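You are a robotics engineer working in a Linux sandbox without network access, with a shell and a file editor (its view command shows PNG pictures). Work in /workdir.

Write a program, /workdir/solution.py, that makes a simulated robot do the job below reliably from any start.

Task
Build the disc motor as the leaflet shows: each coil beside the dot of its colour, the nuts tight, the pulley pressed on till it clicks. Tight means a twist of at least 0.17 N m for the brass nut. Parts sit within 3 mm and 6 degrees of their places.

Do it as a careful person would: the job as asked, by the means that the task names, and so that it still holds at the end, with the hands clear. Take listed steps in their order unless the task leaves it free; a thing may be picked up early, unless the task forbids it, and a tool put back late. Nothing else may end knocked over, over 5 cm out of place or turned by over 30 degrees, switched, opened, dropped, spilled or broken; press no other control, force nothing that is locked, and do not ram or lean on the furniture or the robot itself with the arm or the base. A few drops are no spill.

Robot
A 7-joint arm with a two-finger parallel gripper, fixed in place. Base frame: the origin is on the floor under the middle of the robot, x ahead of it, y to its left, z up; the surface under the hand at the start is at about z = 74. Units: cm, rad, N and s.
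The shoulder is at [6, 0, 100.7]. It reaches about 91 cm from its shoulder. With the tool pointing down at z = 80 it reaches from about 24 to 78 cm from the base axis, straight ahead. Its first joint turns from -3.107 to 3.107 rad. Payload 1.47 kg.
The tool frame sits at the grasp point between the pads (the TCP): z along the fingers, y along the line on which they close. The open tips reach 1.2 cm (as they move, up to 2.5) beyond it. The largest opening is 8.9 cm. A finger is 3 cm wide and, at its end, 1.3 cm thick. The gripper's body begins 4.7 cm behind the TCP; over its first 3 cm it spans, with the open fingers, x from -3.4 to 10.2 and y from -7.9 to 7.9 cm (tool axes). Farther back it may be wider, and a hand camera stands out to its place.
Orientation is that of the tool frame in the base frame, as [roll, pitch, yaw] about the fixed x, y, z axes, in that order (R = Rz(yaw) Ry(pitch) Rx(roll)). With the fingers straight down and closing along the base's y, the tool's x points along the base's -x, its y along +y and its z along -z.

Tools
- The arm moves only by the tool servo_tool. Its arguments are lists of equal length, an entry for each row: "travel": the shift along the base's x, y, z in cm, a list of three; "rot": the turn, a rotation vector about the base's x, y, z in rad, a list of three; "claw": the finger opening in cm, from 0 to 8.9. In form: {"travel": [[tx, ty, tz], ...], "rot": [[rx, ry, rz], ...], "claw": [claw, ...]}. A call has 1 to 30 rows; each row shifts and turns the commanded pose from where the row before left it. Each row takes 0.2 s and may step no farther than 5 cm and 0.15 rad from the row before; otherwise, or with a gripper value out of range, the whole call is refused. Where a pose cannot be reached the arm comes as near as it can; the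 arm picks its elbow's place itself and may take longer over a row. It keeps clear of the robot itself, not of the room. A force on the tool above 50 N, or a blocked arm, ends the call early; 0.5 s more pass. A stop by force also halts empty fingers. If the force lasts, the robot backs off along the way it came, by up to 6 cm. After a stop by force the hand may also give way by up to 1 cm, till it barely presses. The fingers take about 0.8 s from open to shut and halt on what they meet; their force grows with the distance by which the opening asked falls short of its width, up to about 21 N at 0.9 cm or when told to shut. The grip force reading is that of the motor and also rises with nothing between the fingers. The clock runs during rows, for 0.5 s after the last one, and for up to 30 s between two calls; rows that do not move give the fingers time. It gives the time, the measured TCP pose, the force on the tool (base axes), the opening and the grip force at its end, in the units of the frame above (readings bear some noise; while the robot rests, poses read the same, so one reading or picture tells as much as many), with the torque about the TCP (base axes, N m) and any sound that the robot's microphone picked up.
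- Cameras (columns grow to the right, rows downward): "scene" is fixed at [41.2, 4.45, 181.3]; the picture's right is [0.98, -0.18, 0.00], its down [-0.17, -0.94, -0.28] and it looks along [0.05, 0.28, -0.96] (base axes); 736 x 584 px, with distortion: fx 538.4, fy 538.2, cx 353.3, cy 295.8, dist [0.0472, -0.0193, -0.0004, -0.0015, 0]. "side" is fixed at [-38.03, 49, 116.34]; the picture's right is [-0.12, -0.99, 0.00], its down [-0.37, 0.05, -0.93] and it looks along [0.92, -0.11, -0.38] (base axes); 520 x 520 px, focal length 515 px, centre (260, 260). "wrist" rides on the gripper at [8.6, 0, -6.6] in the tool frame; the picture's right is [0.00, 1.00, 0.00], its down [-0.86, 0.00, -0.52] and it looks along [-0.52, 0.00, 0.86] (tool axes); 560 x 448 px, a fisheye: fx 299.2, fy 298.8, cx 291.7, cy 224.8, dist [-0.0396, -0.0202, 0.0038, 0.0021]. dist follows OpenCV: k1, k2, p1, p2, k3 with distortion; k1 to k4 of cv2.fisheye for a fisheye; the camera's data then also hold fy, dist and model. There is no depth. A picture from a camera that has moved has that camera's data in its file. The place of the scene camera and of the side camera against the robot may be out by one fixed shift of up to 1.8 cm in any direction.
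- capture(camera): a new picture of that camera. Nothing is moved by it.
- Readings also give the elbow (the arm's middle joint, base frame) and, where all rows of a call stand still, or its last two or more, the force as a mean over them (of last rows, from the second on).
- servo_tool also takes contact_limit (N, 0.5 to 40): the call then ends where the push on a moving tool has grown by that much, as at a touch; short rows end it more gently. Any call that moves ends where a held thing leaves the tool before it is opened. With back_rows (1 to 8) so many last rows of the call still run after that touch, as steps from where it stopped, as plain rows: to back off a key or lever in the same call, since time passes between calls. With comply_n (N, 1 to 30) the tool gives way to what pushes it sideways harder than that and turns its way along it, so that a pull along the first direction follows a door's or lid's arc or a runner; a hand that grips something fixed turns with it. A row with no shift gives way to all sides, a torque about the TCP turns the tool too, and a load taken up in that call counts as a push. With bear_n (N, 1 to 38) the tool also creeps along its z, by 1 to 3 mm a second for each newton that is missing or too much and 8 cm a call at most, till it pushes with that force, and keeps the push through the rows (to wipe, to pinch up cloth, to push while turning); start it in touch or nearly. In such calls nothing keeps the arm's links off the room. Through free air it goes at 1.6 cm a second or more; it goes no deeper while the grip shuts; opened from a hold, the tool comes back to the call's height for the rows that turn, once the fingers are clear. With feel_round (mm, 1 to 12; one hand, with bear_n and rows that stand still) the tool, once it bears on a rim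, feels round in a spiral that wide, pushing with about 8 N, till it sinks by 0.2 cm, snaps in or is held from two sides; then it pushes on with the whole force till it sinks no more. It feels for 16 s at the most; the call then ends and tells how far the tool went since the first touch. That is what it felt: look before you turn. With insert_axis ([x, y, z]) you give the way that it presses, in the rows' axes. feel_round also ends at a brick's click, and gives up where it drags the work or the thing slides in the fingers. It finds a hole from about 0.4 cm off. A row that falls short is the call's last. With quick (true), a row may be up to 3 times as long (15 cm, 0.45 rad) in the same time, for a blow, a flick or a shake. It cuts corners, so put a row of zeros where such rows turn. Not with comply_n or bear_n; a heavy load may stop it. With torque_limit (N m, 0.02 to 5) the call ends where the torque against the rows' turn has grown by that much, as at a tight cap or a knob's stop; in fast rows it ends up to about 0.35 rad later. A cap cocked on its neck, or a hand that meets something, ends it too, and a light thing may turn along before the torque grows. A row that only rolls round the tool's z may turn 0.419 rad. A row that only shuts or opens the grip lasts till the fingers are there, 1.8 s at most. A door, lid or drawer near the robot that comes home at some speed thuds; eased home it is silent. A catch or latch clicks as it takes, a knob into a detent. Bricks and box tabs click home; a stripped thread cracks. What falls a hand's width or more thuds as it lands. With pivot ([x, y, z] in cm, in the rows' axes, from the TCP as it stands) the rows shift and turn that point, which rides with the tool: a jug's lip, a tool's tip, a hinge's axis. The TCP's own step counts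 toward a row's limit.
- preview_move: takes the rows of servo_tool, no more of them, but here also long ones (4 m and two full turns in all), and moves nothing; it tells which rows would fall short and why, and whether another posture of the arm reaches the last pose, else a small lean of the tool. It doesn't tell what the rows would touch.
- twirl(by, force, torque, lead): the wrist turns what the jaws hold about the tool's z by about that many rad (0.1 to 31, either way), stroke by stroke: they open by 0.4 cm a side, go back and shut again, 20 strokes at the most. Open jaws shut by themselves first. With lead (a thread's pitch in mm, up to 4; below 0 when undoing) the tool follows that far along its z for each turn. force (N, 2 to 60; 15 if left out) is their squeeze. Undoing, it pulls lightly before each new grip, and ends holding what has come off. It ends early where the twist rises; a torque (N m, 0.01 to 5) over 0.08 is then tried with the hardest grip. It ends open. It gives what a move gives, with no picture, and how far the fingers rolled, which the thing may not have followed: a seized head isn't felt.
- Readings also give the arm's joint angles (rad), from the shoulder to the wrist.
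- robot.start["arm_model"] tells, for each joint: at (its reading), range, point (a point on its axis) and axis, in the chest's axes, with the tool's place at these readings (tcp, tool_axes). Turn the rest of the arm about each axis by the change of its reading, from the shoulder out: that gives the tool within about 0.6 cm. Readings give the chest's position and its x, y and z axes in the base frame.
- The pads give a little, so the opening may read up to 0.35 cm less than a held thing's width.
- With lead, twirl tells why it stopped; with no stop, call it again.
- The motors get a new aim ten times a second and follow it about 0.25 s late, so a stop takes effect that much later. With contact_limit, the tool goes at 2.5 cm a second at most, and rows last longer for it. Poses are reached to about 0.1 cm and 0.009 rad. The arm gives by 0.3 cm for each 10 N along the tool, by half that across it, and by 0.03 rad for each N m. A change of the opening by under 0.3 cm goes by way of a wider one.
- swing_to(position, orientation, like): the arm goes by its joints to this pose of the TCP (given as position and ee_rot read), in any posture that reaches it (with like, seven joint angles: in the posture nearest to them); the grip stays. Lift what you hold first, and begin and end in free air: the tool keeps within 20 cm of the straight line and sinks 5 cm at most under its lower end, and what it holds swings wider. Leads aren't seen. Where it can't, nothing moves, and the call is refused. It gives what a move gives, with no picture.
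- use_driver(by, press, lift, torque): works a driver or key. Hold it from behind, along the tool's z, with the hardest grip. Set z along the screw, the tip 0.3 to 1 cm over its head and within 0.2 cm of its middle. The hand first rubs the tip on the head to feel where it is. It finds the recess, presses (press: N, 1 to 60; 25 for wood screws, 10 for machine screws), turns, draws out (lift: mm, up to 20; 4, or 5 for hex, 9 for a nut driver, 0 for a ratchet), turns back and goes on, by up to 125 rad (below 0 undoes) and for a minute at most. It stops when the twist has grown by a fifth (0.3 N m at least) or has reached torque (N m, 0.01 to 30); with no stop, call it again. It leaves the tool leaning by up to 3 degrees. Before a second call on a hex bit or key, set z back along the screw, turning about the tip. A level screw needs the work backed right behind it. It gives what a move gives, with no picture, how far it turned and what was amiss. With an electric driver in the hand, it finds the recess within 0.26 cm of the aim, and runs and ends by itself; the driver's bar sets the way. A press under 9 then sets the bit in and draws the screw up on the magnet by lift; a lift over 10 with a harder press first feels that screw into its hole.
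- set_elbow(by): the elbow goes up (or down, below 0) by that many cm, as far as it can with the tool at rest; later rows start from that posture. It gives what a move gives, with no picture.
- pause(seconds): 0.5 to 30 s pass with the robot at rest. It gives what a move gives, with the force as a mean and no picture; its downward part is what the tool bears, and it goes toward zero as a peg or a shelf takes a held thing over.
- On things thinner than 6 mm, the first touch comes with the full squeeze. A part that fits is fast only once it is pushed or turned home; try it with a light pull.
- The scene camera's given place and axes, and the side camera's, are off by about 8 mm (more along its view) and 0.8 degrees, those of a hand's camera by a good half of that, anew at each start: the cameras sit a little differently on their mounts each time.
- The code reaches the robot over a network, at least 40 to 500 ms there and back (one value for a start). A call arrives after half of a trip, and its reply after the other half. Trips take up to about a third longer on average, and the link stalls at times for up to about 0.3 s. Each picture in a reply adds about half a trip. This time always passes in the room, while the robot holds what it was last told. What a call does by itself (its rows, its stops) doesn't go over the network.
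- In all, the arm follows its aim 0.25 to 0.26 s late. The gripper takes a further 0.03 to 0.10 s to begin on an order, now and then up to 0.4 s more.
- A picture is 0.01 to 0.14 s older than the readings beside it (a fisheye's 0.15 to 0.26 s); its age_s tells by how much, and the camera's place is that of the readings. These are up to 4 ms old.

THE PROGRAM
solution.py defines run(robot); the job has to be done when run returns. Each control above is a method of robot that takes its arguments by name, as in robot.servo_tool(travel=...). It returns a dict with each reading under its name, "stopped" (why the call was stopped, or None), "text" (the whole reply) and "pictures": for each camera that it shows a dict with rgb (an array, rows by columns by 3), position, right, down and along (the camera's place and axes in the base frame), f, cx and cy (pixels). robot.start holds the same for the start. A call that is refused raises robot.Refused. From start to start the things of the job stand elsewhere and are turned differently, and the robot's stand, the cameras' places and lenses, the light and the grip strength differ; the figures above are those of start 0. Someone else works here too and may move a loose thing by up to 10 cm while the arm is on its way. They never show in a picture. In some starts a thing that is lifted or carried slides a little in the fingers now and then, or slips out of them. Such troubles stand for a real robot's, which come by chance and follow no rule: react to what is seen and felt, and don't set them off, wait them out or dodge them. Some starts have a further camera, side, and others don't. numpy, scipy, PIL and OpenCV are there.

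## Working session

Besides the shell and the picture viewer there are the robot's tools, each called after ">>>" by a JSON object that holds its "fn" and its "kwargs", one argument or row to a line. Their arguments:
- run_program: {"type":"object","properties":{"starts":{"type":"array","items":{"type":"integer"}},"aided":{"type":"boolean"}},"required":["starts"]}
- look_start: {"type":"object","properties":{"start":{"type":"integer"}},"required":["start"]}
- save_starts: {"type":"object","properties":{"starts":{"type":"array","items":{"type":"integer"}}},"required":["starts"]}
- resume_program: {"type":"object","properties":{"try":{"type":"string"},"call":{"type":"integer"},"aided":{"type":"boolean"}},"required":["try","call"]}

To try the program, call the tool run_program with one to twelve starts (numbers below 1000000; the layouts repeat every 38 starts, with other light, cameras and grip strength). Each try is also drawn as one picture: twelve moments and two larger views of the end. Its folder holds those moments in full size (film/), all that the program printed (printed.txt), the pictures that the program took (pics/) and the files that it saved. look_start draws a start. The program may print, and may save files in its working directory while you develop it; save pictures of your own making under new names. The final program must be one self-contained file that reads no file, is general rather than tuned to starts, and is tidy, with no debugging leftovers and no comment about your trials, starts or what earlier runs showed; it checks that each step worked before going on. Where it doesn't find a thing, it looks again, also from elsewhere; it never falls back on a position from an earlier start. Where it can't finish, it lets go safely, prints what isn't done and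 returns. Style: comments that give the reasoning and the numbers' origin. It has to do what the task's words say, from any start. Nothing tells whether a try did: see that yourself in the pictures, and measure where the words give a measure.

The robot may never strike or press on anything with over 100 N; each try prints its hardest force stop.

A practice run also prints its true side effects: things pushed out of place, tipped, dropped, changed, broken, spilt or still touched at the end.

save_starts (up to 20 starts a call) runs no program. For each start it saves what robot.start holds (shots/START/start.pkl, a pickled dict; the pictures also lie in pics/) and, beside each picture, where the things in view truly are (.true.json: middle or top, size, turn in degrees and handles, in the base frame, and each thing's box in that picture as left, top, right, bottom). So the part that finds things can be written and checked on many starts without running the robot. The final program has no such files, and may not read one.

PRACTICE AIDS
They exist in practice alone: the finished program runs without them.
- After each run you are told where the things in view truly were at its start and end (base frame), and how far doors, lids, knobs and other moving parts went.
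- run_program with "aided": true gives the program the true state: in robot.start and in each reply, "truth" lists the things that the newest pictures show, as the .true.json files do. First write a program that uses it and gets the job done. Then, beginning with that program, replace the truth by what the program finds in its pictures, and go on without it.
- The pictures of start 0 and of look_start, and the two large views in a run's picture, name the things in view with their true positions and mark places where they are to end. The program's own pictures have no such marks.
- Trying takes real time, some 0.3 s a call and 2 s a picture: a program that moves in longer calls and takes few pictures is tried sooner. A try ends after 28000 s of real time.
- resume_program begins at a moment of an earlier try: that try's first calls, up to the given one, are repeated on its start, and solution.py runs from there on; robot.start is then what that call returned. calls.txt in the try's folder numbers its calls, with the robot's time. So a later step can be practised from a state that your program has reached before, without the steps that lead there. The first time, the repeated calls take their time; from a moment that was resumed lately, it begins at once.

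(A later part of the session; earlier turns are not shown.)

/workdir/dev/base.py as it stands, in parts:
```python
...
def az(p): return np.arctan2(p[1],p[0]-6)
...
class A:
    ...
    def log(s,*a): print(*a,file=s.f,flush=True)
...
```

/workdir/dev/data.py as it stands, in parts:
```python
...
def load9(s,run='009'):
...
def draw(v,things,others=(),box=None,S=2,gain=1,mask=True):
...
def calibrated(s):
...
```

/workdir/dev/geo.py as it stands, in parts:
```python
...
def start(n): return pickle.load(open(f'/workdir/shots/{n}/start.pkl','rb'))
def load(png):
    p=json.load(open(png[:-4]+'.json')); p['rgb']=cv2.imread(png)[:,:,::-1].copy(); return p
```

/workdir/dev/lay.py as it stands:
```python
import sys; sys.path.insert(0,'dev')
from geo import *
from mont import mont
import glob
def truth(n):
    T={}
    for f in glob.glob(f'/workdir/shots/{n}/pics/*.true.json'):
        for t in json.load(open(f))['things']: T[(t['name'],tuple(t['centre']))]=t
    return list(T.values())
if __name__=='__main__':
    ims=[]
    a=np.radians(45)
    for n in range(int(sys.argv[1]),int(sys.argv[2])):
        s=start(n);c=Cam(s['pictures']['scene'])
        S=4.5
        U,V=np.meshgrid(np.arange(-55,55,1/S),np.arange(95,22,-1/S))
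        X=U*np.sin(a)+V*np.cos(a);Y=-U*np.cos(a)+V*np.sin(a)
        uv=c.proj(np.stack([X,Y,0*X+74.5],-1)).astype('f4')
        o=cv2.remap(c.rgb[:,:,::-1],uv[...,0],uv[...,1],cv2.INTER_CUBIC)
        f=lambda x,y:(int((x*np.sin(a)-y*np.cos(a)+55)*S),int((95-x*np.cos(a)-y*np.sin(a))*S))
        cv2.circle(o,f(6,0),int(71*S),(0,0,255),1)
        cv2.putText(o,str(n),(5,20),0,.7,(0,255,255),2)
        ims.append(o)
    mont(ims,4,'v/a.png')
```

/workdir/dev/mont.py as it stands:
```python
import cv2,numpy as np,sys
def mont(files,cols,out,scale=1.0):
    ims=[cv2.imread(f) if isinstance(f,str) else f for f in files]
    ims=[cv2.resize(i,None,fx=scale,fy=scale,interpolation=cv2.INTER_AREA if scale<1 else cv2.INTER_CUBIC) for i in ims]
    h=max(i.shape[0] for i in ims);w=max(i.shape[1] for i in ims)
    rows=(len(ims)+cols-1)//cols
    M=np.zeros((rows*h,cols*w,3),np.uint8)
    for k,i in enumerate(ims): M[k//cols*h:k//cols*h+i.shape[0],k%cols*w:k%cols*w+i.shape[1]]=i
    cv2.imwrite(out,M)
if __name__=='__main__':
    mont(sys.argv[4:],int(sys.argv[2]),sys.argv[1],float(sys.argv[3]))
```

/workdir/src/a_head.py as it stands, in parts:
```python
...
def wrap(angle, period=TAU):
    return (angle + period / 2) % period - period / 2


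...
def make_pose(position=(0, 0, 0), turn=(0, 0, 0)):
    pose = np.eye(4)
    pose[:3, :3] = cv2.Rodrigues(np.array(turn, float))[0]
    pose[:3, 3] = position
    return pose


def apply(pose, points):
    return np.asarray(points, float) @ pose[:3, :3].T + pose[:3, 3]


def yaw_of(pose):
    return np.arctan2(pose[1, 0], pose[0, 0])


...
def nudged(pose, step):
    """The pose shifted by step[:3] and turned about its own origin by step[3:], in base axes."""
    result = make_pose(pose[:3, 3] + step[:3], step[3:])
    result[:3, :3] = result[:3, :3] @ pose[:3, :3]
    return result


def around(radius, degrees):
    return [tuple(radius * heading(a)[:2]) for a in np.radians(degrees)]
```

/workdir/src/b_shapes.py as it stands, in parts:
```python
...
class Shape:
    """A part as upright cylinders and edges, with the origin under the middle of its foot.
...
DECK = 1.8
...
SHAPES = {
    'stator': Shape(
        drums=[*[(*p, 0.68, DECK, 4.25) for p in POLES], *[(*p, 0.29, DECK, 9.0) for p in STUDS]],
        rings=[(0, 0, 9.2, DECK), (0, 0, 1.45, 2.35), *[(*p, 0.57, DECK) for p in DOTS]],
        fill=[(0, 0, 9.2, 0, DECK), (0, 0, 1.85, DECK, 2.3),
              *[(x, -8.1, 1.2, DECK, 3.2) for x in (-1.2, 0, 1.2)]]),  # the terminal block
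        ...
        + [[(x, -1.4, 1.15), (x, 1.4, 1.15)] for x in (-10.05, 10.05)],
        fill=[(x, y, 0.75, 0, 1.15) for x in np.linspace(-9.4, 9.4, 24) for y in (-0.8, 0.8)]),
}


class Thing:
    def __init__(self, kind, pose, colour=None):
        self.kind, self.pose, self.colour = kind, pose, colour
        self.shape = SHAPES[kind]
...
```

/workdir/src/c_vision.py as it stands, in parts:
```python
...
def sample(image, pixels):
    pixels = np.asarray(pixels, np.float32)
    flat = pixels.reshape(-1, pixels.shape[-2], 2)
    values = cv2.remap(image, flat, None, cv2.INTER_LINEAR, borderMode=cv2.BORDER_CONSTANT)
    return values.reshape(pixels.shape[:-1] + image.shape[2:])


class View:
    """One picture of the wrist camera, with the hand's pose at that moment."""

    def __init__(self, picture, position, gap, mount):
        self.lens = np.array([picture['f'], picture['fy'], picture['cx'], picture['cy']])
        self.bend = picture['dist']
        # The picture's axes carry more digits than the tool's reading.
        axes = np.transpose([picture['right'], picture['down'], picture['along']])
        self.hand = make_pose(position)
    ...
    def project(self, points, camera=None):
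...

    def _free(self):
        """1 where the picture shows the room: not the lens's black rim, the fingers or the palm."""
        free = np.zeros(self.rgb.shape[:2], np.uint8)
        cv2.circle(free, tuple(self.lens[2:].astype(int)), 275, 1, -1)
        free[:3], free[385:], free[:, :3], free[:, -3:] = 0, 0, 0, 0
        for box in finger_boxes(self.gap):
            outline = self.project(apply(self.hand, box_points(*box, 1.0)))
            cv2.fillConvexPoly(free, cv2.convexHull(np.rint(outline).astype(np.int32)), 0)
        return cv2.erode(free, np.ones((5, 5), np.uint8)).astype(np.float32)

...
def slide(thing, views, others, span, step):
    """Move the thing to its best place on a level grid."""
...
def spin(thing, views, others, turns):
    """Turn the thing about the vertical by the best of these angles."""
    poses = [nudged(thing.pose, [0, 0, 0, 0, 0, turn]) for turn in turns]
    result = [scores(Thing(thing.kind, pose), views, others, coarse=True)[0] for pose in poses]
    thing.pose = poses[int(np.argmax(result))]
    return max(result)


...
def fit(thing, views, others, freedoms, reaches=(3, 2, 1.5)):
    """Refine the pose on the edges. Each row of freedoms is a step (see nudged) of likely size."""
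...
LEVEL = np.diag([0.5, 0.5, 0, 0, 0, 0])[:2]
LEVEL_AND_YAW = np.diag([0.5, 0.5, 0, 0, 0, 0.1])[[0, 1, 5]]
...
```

View /workdir/v/a.png

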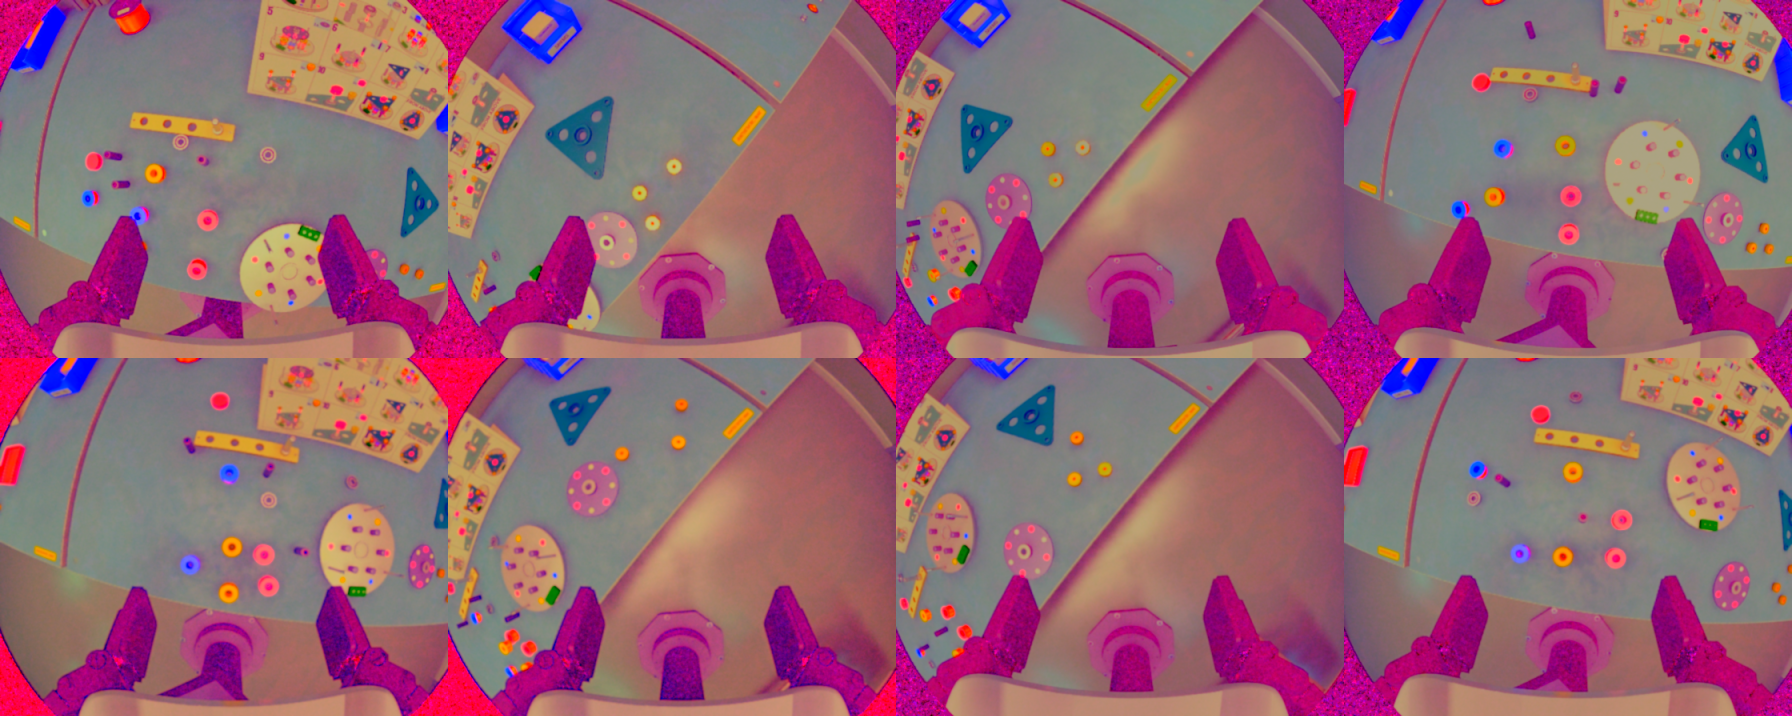

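```bash
cd /workdir; python3 - <<'E'
s=open('src/b_shapes.py').read()
s=s.replace('''for y in (-0.8, 0.8)]),
}''','''for y in (-0.8, 0.8)]),
    # A 42 x 30 cm sheet on a stand: its foot runs along x, and it leans back by 31 degrees.
    'leaflet': Shape(
        lines=[[(-21, 0, 0.2), (21, 0, 0.2)], *[[(x, 0, 0.2), (x, 15.45, 25.9)] for x in (-21, 21)]],
        fill=[(x, y, 1.7, 0, min(1.66 * y, 26)) for x in np.linspace(-19.5, 19.5, 15)
              for y in np.arange(1.5, 21, 2.6)]),
}''')
open('src/b_shapes.py','w').write(s)
s=open('src/c_vision.py').read()
s=s.replace('''    def _free(self):''','''    def set_mat(self, mat):
        """Express the colours against the bench mat, which cancels colour cast and exposure."""
        self.tints = tints(self.rgb)
        plain = (np.abs(self.tints[..., :2] - mat).max(2) < 0.04) & (self.free > 0)
        self.tints -= np.float32([*mat, np.median(self.tints[plain if plain.any() else self.free > 0, 2])])

    def _free(self):''')
s=s.replace('''class View:''','''def tints(rgb):
    """Redness, blueness and brightness: the logarithms of red / green, blue / green and green."""
    red, green, blue = np.moveaxis(np.log(rgb + 5), -1, 0)
    return np.stack([red - green, blue - green, green], -1)


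class View:''')
open('src/c_vision.py','w').write(s)
E
cat > src/c_vision2.py <<'E'

# Spans of redness, blueness and brightness against the mat. Neutral grey has a redness near 0.11.
TONES = {
    'red': ((0.45, 9), (-0.4, 0.15), (-9, 9)),
    'yellow': ((-0.05, 0.5), (-9, -0.25), (-9, 9)),
    'blue': ((-9, 0.2), (0.17, 9), (-9, 9)),
    'green': ((-9, -0.05), (-9, -0.15), (-9, 9)),
    'brass': ((0.07, 0.45), (-0.8, 0), (-0.5, 9)),
    'grey': ((0.045, 0.25), (-0.13, 0.08), (-9, 9)),
    'black': ((-0.15, 0.3), (-0.2, 0.2), (-9, -0.4)),
    'teal': ((-0.6, -0.07), (-0.12, 0.12), (-9, 9)),
    'cream': ((0.08, 0.35), (-0.4, -0.06), (-0.2, 9)),
    'paper': ((0.07, 0.3), (-0.25, 0.02), (-0.1, 9)),
    'mat': ((-0.05, 0.05), (-0.05, 0.05), (-0.7, 9)),
}
COLOURS = ('red', 'yellow', 'blue')

# kind: tone and height of its broadest face, grid for the search, turn after which it looks alike
FACES = {
    'stator': ('grey', DECK, 0.6, 0), 'rack': ('cream', 1.15, 0.5, TAU / 2),
    'leaflet': ('paper', 0.2, 1.0, TAU), 'plate': ('teal', 0.4, 0.6, TAU / 3),
    'rotor': ('grey', 0.7, 0.5, 0), 'coil': (None, 2.4, 0.25, 0), 'pulley': ('red', 1.6, 0.25, 0),
    'nut': ('brass', 1.95, 0.25, 0), 'bearing': ('grey', 1.2, 0.25, 0),
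    'sleeve': ('black', 5.2, 0.2, 0), 'shaft': ('grey', 8.2, 0.2, 0),
}


def mat_tint(views):
    """The mat fills much of the views and is less red than floor, paper and metal."""
    values = np.vstack([tints(view.rgb[::4, ::4])[view.free[::4, ::4] > 0] for view in views])
    values = values[values[:, 2] > np.median(values[:, 2]) - 0.3, :2]
    mat = np.median(values[values[:, 0] < np.percentile(values[:, 0], 35)], 0)
    for _ in range(3):
        mat = np.median(values[np.abs(values - mat).max(1) < 0.04], 0)
    return mat


def tone_share(tone, views, points):
    """For each point, the share of the views in which it has this tone; steep views count most."""
    low, high = np.transpose(TONES[tone])
    share, total = 0.0, 0.02
    for view in views:
        pixels = view.project(points)
        values = sample(view.tints, pixels)
        steepness = (view.eye - points)[..., 2] / np.linalg.norm(view.eye - points, axis=-1)
        weight = sample(view.free, pixels) * steepness ** 3
        share = share + weight * ((values > low) & (values < high)).all(-1)
        total = total + weight
    return (share / total).astype(np.float32)


def patch(thing, centre, radius, z):
    """Points on a small level circle of the thing."""
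    return apply(thing.pose, np.array([[centre[0] + x, centre[1] + y, z]
                                       for x, y in around(radius, range(0, 360, 30))]))


def best_views(thing, views, count=4):
    middle = apply(thing.pose, [[0, 0, min(thing.shape.height, 5) / 2]])
    showing = [view for view in views if sample(view.free, view.project(middle))[0] > 0.5]
    return sorted(showing, key=lambda view: np.linalg.norm(view.eye - middle))[:count]


def blobs(kind, tone, views, centre, span, count):
    """Likely poses near centre: where the kind's outline is filled by its tone, and the rim isn't."""
    _, height, step, period = FACES[kind]
    shape = SHAPES[kind]

    def grid(half):
        axis = np.arange(-int(half / step), int(half / step) + 1) * step
        return np.stack(np.meshgrid(axis, axis, [0]), -1)[:, :, 0]

    places, near = grid(span) + centre, grid(shape.radius + 2)
    share = tone_share(tone, views, places + height * UP)
    turns = np.arange(0, period, 1.5 / shape.radius) if period else [0]
    x, y, r = shape.solids[shape.solids[:, 4] > height - 0.3, :3].T[:, :, None, None]
    responses = []
    for turn in turns:
        own = apply(make_pose(turn=-turn * UP), near)
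        out = (np.hypot(own[..., 0] - x, own[..., 1] - y) - r).min(0)
        inside, rim = out < 0, (out > 0.3) & (out < 0.3 + 3 * step)
        responses.append(cv2.filter2D(share, -1, inside / inside.sum() - 0.8 * rim / rim.sum()))
    best = np.max(responses, 0)
    poses = []
    while len(poses) < count and best.max() > 0.15:
        at = np.unravel_index(best.argmax(), best.shape)
        poses.append(make_pose(places[at], turns[np.argmax([r[at] for r in responses])] * UP))
        best[np.linalg.norm(places - places[at], axis=2) < shape.radius] = 0
    return poses


def settle(thing, views, others, span):
    """Search within span of the thing's supposed place, fit it there and return its edge score."""
    turned = bool(FACES[thing.kind][3]) or thing.kind == 'stator'
    slide(thing, views, others, span, max(0.1, span / 8))
    if turned:
        spin(thing, views, others, np.linspace(-1.2, 1.2, 13) / thing.shape.radius)
    return fit(thing, views, others, LEVEL_AND_YAW if turned else LEVEL)


def find_stator(views, table):
    """The stator, roughly: a grey disc, turned so that its green terminal block is in place."""
    found = []
    for pose in blobs('stator', 'grey', views, table * UP, 100, 4):
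        stator = Thing('stator', pose)
        turns = np.arange(0, TAU, 0.05)
        block = np.array([[x, y, 2.8] for x in np.linspace(-2, 2, 9) for y in (-7.4, -8.0, -8.6)])
        points = np.array([apply(nudged(pose, [0, 0, 0, 0, 0, turn]), block) for turn in turns])
        green = tone_share('green', views, points).mean(1)
        stator.pose = nudged(pose, [0, 0, 0, 0, 0, np.angle((green ** 3 * np.exp(1j * turns)).sum())])
        showing = best_views(stator, views, 1)
        if showing:
            slide(stator, showing, (), 2.5, 0.25)
            spin(stator, showing, (), np.linspace(-0.3, 0.3, 21))
            score = settle(stator, showing, (), 1.0)
            found.append((score + green.max(), stator))
    return max(found, key=lambda f: f[0])[1] if found else None


def find(kind, colour, views, centre, span, count, others=()):
    """Things of this kind that stand on the bench near centre, each with its edge score."""
    found = []
    for pose in blobs(kind, colour or FACES[kind][0], views, centre, span, count):
        thing = Thing(kind, pose, colour)
        showing = best_views(thing, views)
        thing.score = settle(thing, showing, others, 3 * FACES[kind][2]) if showing else 0
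        found.append(thing)
    return sorted(found, key=lambda thing: -thing.score)

E
cat > dev/t2.py <<'E'
from data import *
ims=[]
for s in (1,4,14,22,25,34):
    V=load9(s);S=V[:5];t0=time.time();mat=mat_tint(S)
    for v in V:v.set_mat(mat)
    st=find_stator(S,74);V,T=calibrated(s);p=[t for t in T if t.kind=='stator'][0].pose
    print(s,mat,'stator',st.position-p[:3,3],wrap(yaw_of(st.pose)-yaw_of(p)).round(2),round(time.time()-t0,1));S=V[:5]
    for v in V:v.set_mat(mat)
    A=[]
    for k,c,n in [('leaflet',None,1),('rack',None,1),('plate',None,1),('rotor',None,1)]+[('coil',c,2) for c in COLOURS]+[('pulley',None,1),('nut',None,3),('bearing',None,2),('sleeve',None,3),('shaft',None,1)]:
        t0=time.time();F=find(k,c,S,np.array([45,30,p[2,3]]),62,n+4)
        def d(t):
            e=[np.linalg.norm((t.position-u.position)[:2]) for u in T if u.kind==k and(c is None or u.colour==c)];return '*' if e and min(e)<.4 else ''
        print('  ',k,c or '',' '.join('%.2f%s'%(t.score,d(t)) for t in F),'%.1fs'%(time.time()-t0),end=';');A+=F[:n]
    print();ims.append(draw(S[2],A,S=1.2))
mont(ims,3,'v/a.png')
E
python3 dev/t2.py
```

```text
1 [-0.176  0.031] stator [0.167 0.172 0.13 ] 0.01 4.3
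   leaflet  0.15 0.11 0.04 0.01 0.00 2.7s;   rack  0.65 0.24 0.06 0.06 0.04 1.2s;   plate  0.37* 0.4s;   rotor  0.56* 0.15 0.15 0.07 0.06 0.4s;   coil red 0.68* 0.68* 0.68* 0.35 0.26 0.07 0.8s;   coil yellow 0.70* 0.65* 0.08 0.07 0.07 0.06 0.7s;   coil blue 0.66* 0.59* 0.24 0.18 0.17 -0.03 0.7s;   pulley  0.61 0.60 0.59 0.48 0.27 0.8s;   nut  0.68 0.64 0.63* 0.40 0.22 0.21 0.07 1.0s;   bearing  0.41* 0.38* 0.36 0.10 0.06 0.01 1.0s;   sleeve  0.62* 0.58* 0.55* 0.19 0.10 0.05 0.01 1.1s;   shaft  0.29* 0.16 0.03 0.01 0.01 1.0s;
4 [-0.086 -0.006] stator [ 0.465  0.06  -0.001] 0.0 4.2
   leaflet  0.16 0.05 0.02 0.00 0.00 2.6s;   rack  0.63 0.33 0.26 0.11 0.11 1.6s;   plate  0.37* 0.6s;   rotor  0.64* 0.10 0.10 0.07 0.07 0.6s;   coil red 0.72* 0.70* 0.31 0.26 0.21 0.06 0.9s;   coil yellow 0.67* 0.59* 0.13 0.11 0.11 0.09 0.8s;   coil blue 0.67* 0.60* 0.16 0.16 0.06 0.04 0.9s;   pulley  0.72 0.62 0.58 0.20 0.19 0.8s;   nut  0.50 0.48* 0.47 0.38 0.21 0.16 0.12 1.1s;   bearing  0.42* 0.39* 0.26 0.25 0.09 0.03 1.0s;   sleeve  0.59* 0.56* 0.54* 0.14 0.11 0.05 0.05 1.3s;   shaft  0.08 0.08 0.01 0.00 -0.01 1.2s;
14 [-0.15  -0.001] stator [0.336 0.551 0.05 ] -0.0 4.2
   leaflet  0.45 0.11 0.09 0.08 0.06 3.2s;   rack  0.61 0.10 0.06 0.06 0.03 1.5s;   plate  0.36* 0.3s;   rotor  0.53* 0.20 0.07 0.04 -0.02 0.5s;   coil red 0.65* 0.65* 0.35 0.35 0.35 0.13 1.2s;   coil yellow 0.65* 0.60* 0.33 0.27 0.06 0.04 0.8s;   coil blue 0.58* 0.58* 0.11 0.10 0.08 0.06 1.0s;   pulley  0.59 0.59 0.59 0.48 0.10 1.0s;   nut  0.67 0.59 0.53* 0.13 0.11 0.01 0.00 0.9s;   bearing  0.40* 0.38* 0.36 0.10 0.05 0.01 1.0s;   sleeve  0.63* 0.39 0.32 0.03 0.02 -0.01 -0.05 1.2s;   shaft  0.36 0.30* 0.29 0.06 0.03 1.0s;
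22 [-0.117  0.009] stator [ 0.471 -0.011  0.094] -0.02 3.8
   leaflet  0.49 0.09 0.03 0.00 0.00 1.9s;   rack  0.65 0.34 0.24 0.09 0.05 1.2s;   plate  0.35* 0.5s;   rotor  0.58* 0.22 0.14 0.08 0.05 0.5s;   coil red 0.68* 0.68* 0.36 0.35 0.25 0.06 1.0s;   coil yellow 0.65* 0.64* 0.27 0.07 0.05 0.03 0.9s;   coil blue 0.59* 0.57* 0.20 0.20 0.19 0.13 0.7s;   pulley  0.64 0.64 0.49 0.45 0.14 0.7s;   nut  0.57* 0.51 0.51 0.25 0.16 0.14 0.08 0.7s;   bearing  0.43* 0.40* 0.35 0.12 0.08 0.01 0.7s;   sleeve  0.63* 0.58* 0.58* 0.35 0.05 0.03 -0.01 0.9s;   shaft  0.33* 0.13 0.05 0.04 0.02 1.0s;
25 [-0.343  0.108] stator [-0.121  0.1   -0.254] 0.0 3.4
   leaflet  0.55 0.16 0.07 0.05 0.00 2.2s;   rack  0.58 0.15 0.10 0.06 0.04 1.1s;   plate  0.42* 0.3s;   rotor  0.55* 0.09 0.08 0.06 0.06 0.5s;   coil red 0.68* 0.66* 0.36 0.19 0.17 0.13 0.9s;   coil yellow 0.70* 0.67* 0.32 0.31 0.24 0.15 1.0s;   coil blue 0.66* 0.60* 0.20 0.09 0.02 0.02 0.8s;   pulley  0.59 0.57 0.53 0.20 0.16 0.8s;   nut  0.52 0.52 0.48* 0.33 0.29 0.09 0.08 0.9s;   bearing  0.44* 0.38* 0.25 0.10 0.01 0.00 0.8s;   sleeve  0.53* 0.48* 0.47* 0.22 0.13 0.12 0.07 1.2s;   shaft  0.11 0.05 0.02 0.01 0.01 1.1s;
34 [-0.116 -0.01 ] stator [ 0.22   0.447 -0.083] 0.01 3.4
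   leaflet  0.58 0.08 0.06 0.06 0.00 2.9s;   rack  0.66 0.34 0.24 0.10 0.04 1.2s;   plate  0.35* 0.5s;   rotor  0.64* 0.14 0.14 0.11 0.07 0.7s;   coil red 0.68* 0.66* 0.38 0.18 0.12 0.08 0.9s;   coil yellow 0.69* 0.66* 0.31 0.27 0.12 0.09 0.9s;   coil blue 0.63* 0.61* 0.22 0.11 0.07 -0.02 0.8s;   pulley  0.62 0.51 0.45 0.19 0.16 0.8s;   nut  0.51 0.50* 0.49 0.30 0.23 0.15 0.15 1.0s;   bearing  0.42* 0.25 0.11 0.07 0.06 0.03 0.8s;   sleeve  0.56* 0.55* 0.52* 0.35* 0.19 0.05 -0.06 1.0s;   shaft  0.34 0.08 0.02 0.01 -0.03 1.0s;
```

View /workdir/v/a.png

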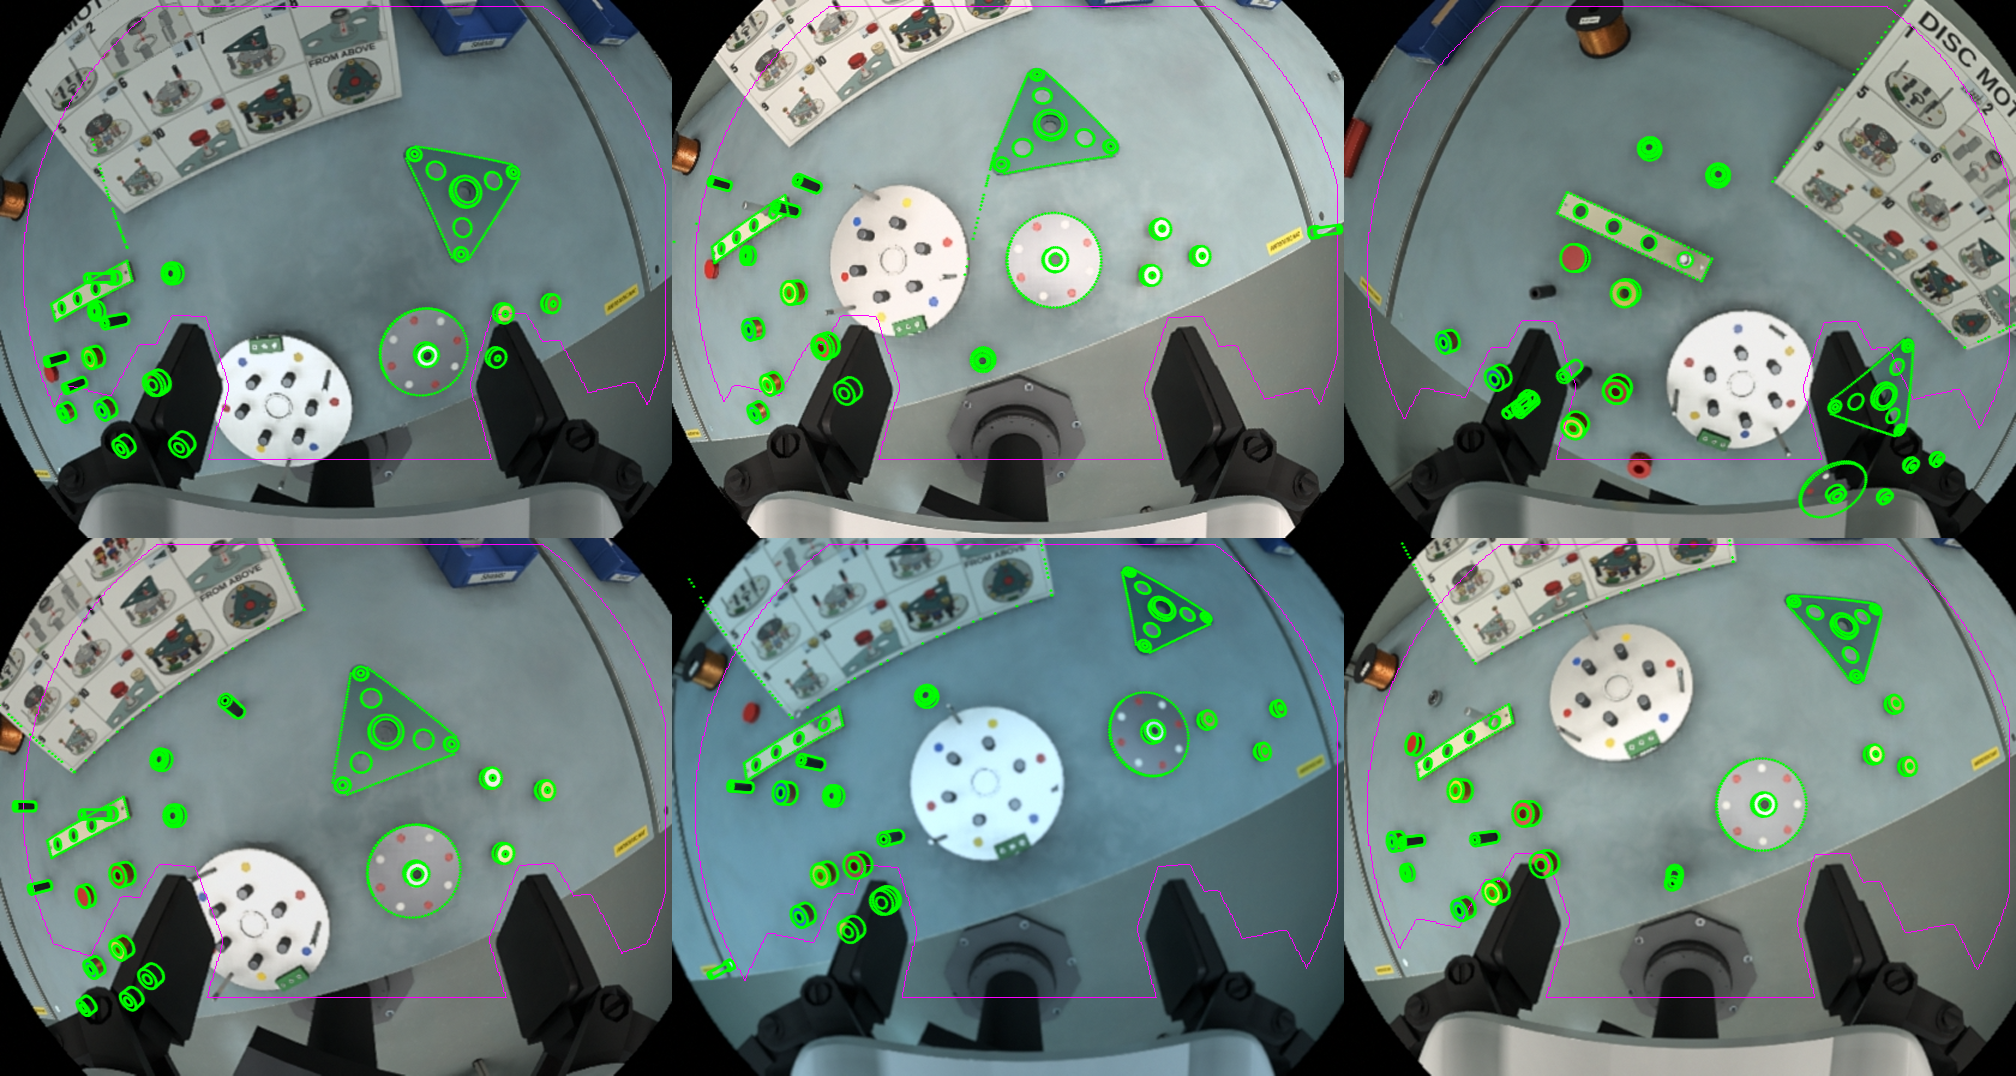

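```bash
cd /workdir; cat > dev/t2.py <<'E'
from data import *
from geo import start,load
import re
o=[]
for n in range(38):
    s=start(n);c=s['pictures']['scene'];p=np.array(c['position']);d=np.array(c['along']);h=p+d*(74-p[2])/d[2];az=lambda p:np.degrees(np.arctan2(p[1],p[0]-6))
    A=[az(t['centre']) for t in truth(n)];o.append([az(h),min(A)-az(h),max(A)-az(h),min(A),max(A),az(s['position']),np.hypot(s['position'][0]-6,s['position'][1]),s['position'][2],*np.abs(s['ee_rot'][:2])])
o=np.array(o);print(o.min(0),o.max(0),sep='\n')
x0=np.load('dev/x0.npy');ims=[]
def views0(run):
    L=open(f'runs/{run}/log.txt').read().split('\n');F=sorted(glob.glob(f'runs/{run}/pics/*_wrist.png'))[1:];out=[];last=None;tag=''
    for l in L:
        if l.startswith(('PICK','PUT')): tag=l[:20]
        if ' g ' in l and ' e [' in l: last=l
        if ' snap [' in l:
            p=load(F[len(out)]);tcp=np.array(re.findall(r'\[([^\]]*)\]',last)[0].split(),float);g=float(last.split(' g ')[1].split()[0])
            m=MOUNT@make_pose(x0[:3],-x0[3:6]);v=View(p,tcp,g,m);v.raw=p['rgb'];v.tag=tag;out.append(v)
    return out
if __name__=='__main__':
    V=views0('005_start0');print(len(V))
    for i in (0,1,2,5,6,len(V)-7,len(V)-3,len(V)-2):
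        v=V[i];im=draw(v,[],S=2,gain=2.2);ims.append(im[300:850,280:900])
    mont(ims,4,'v/a.png',.8)
E
python3 dev/t2.py
```

```text
[ 14.906 -68.916  30.279 -50.297  57.346 -27.43   31.599  98.47    3.141   0.   ]
[ 48.201 -25.658  69.394   8.865  95.947  78.4    49.841 109.12    3.142   0.001]
73
```

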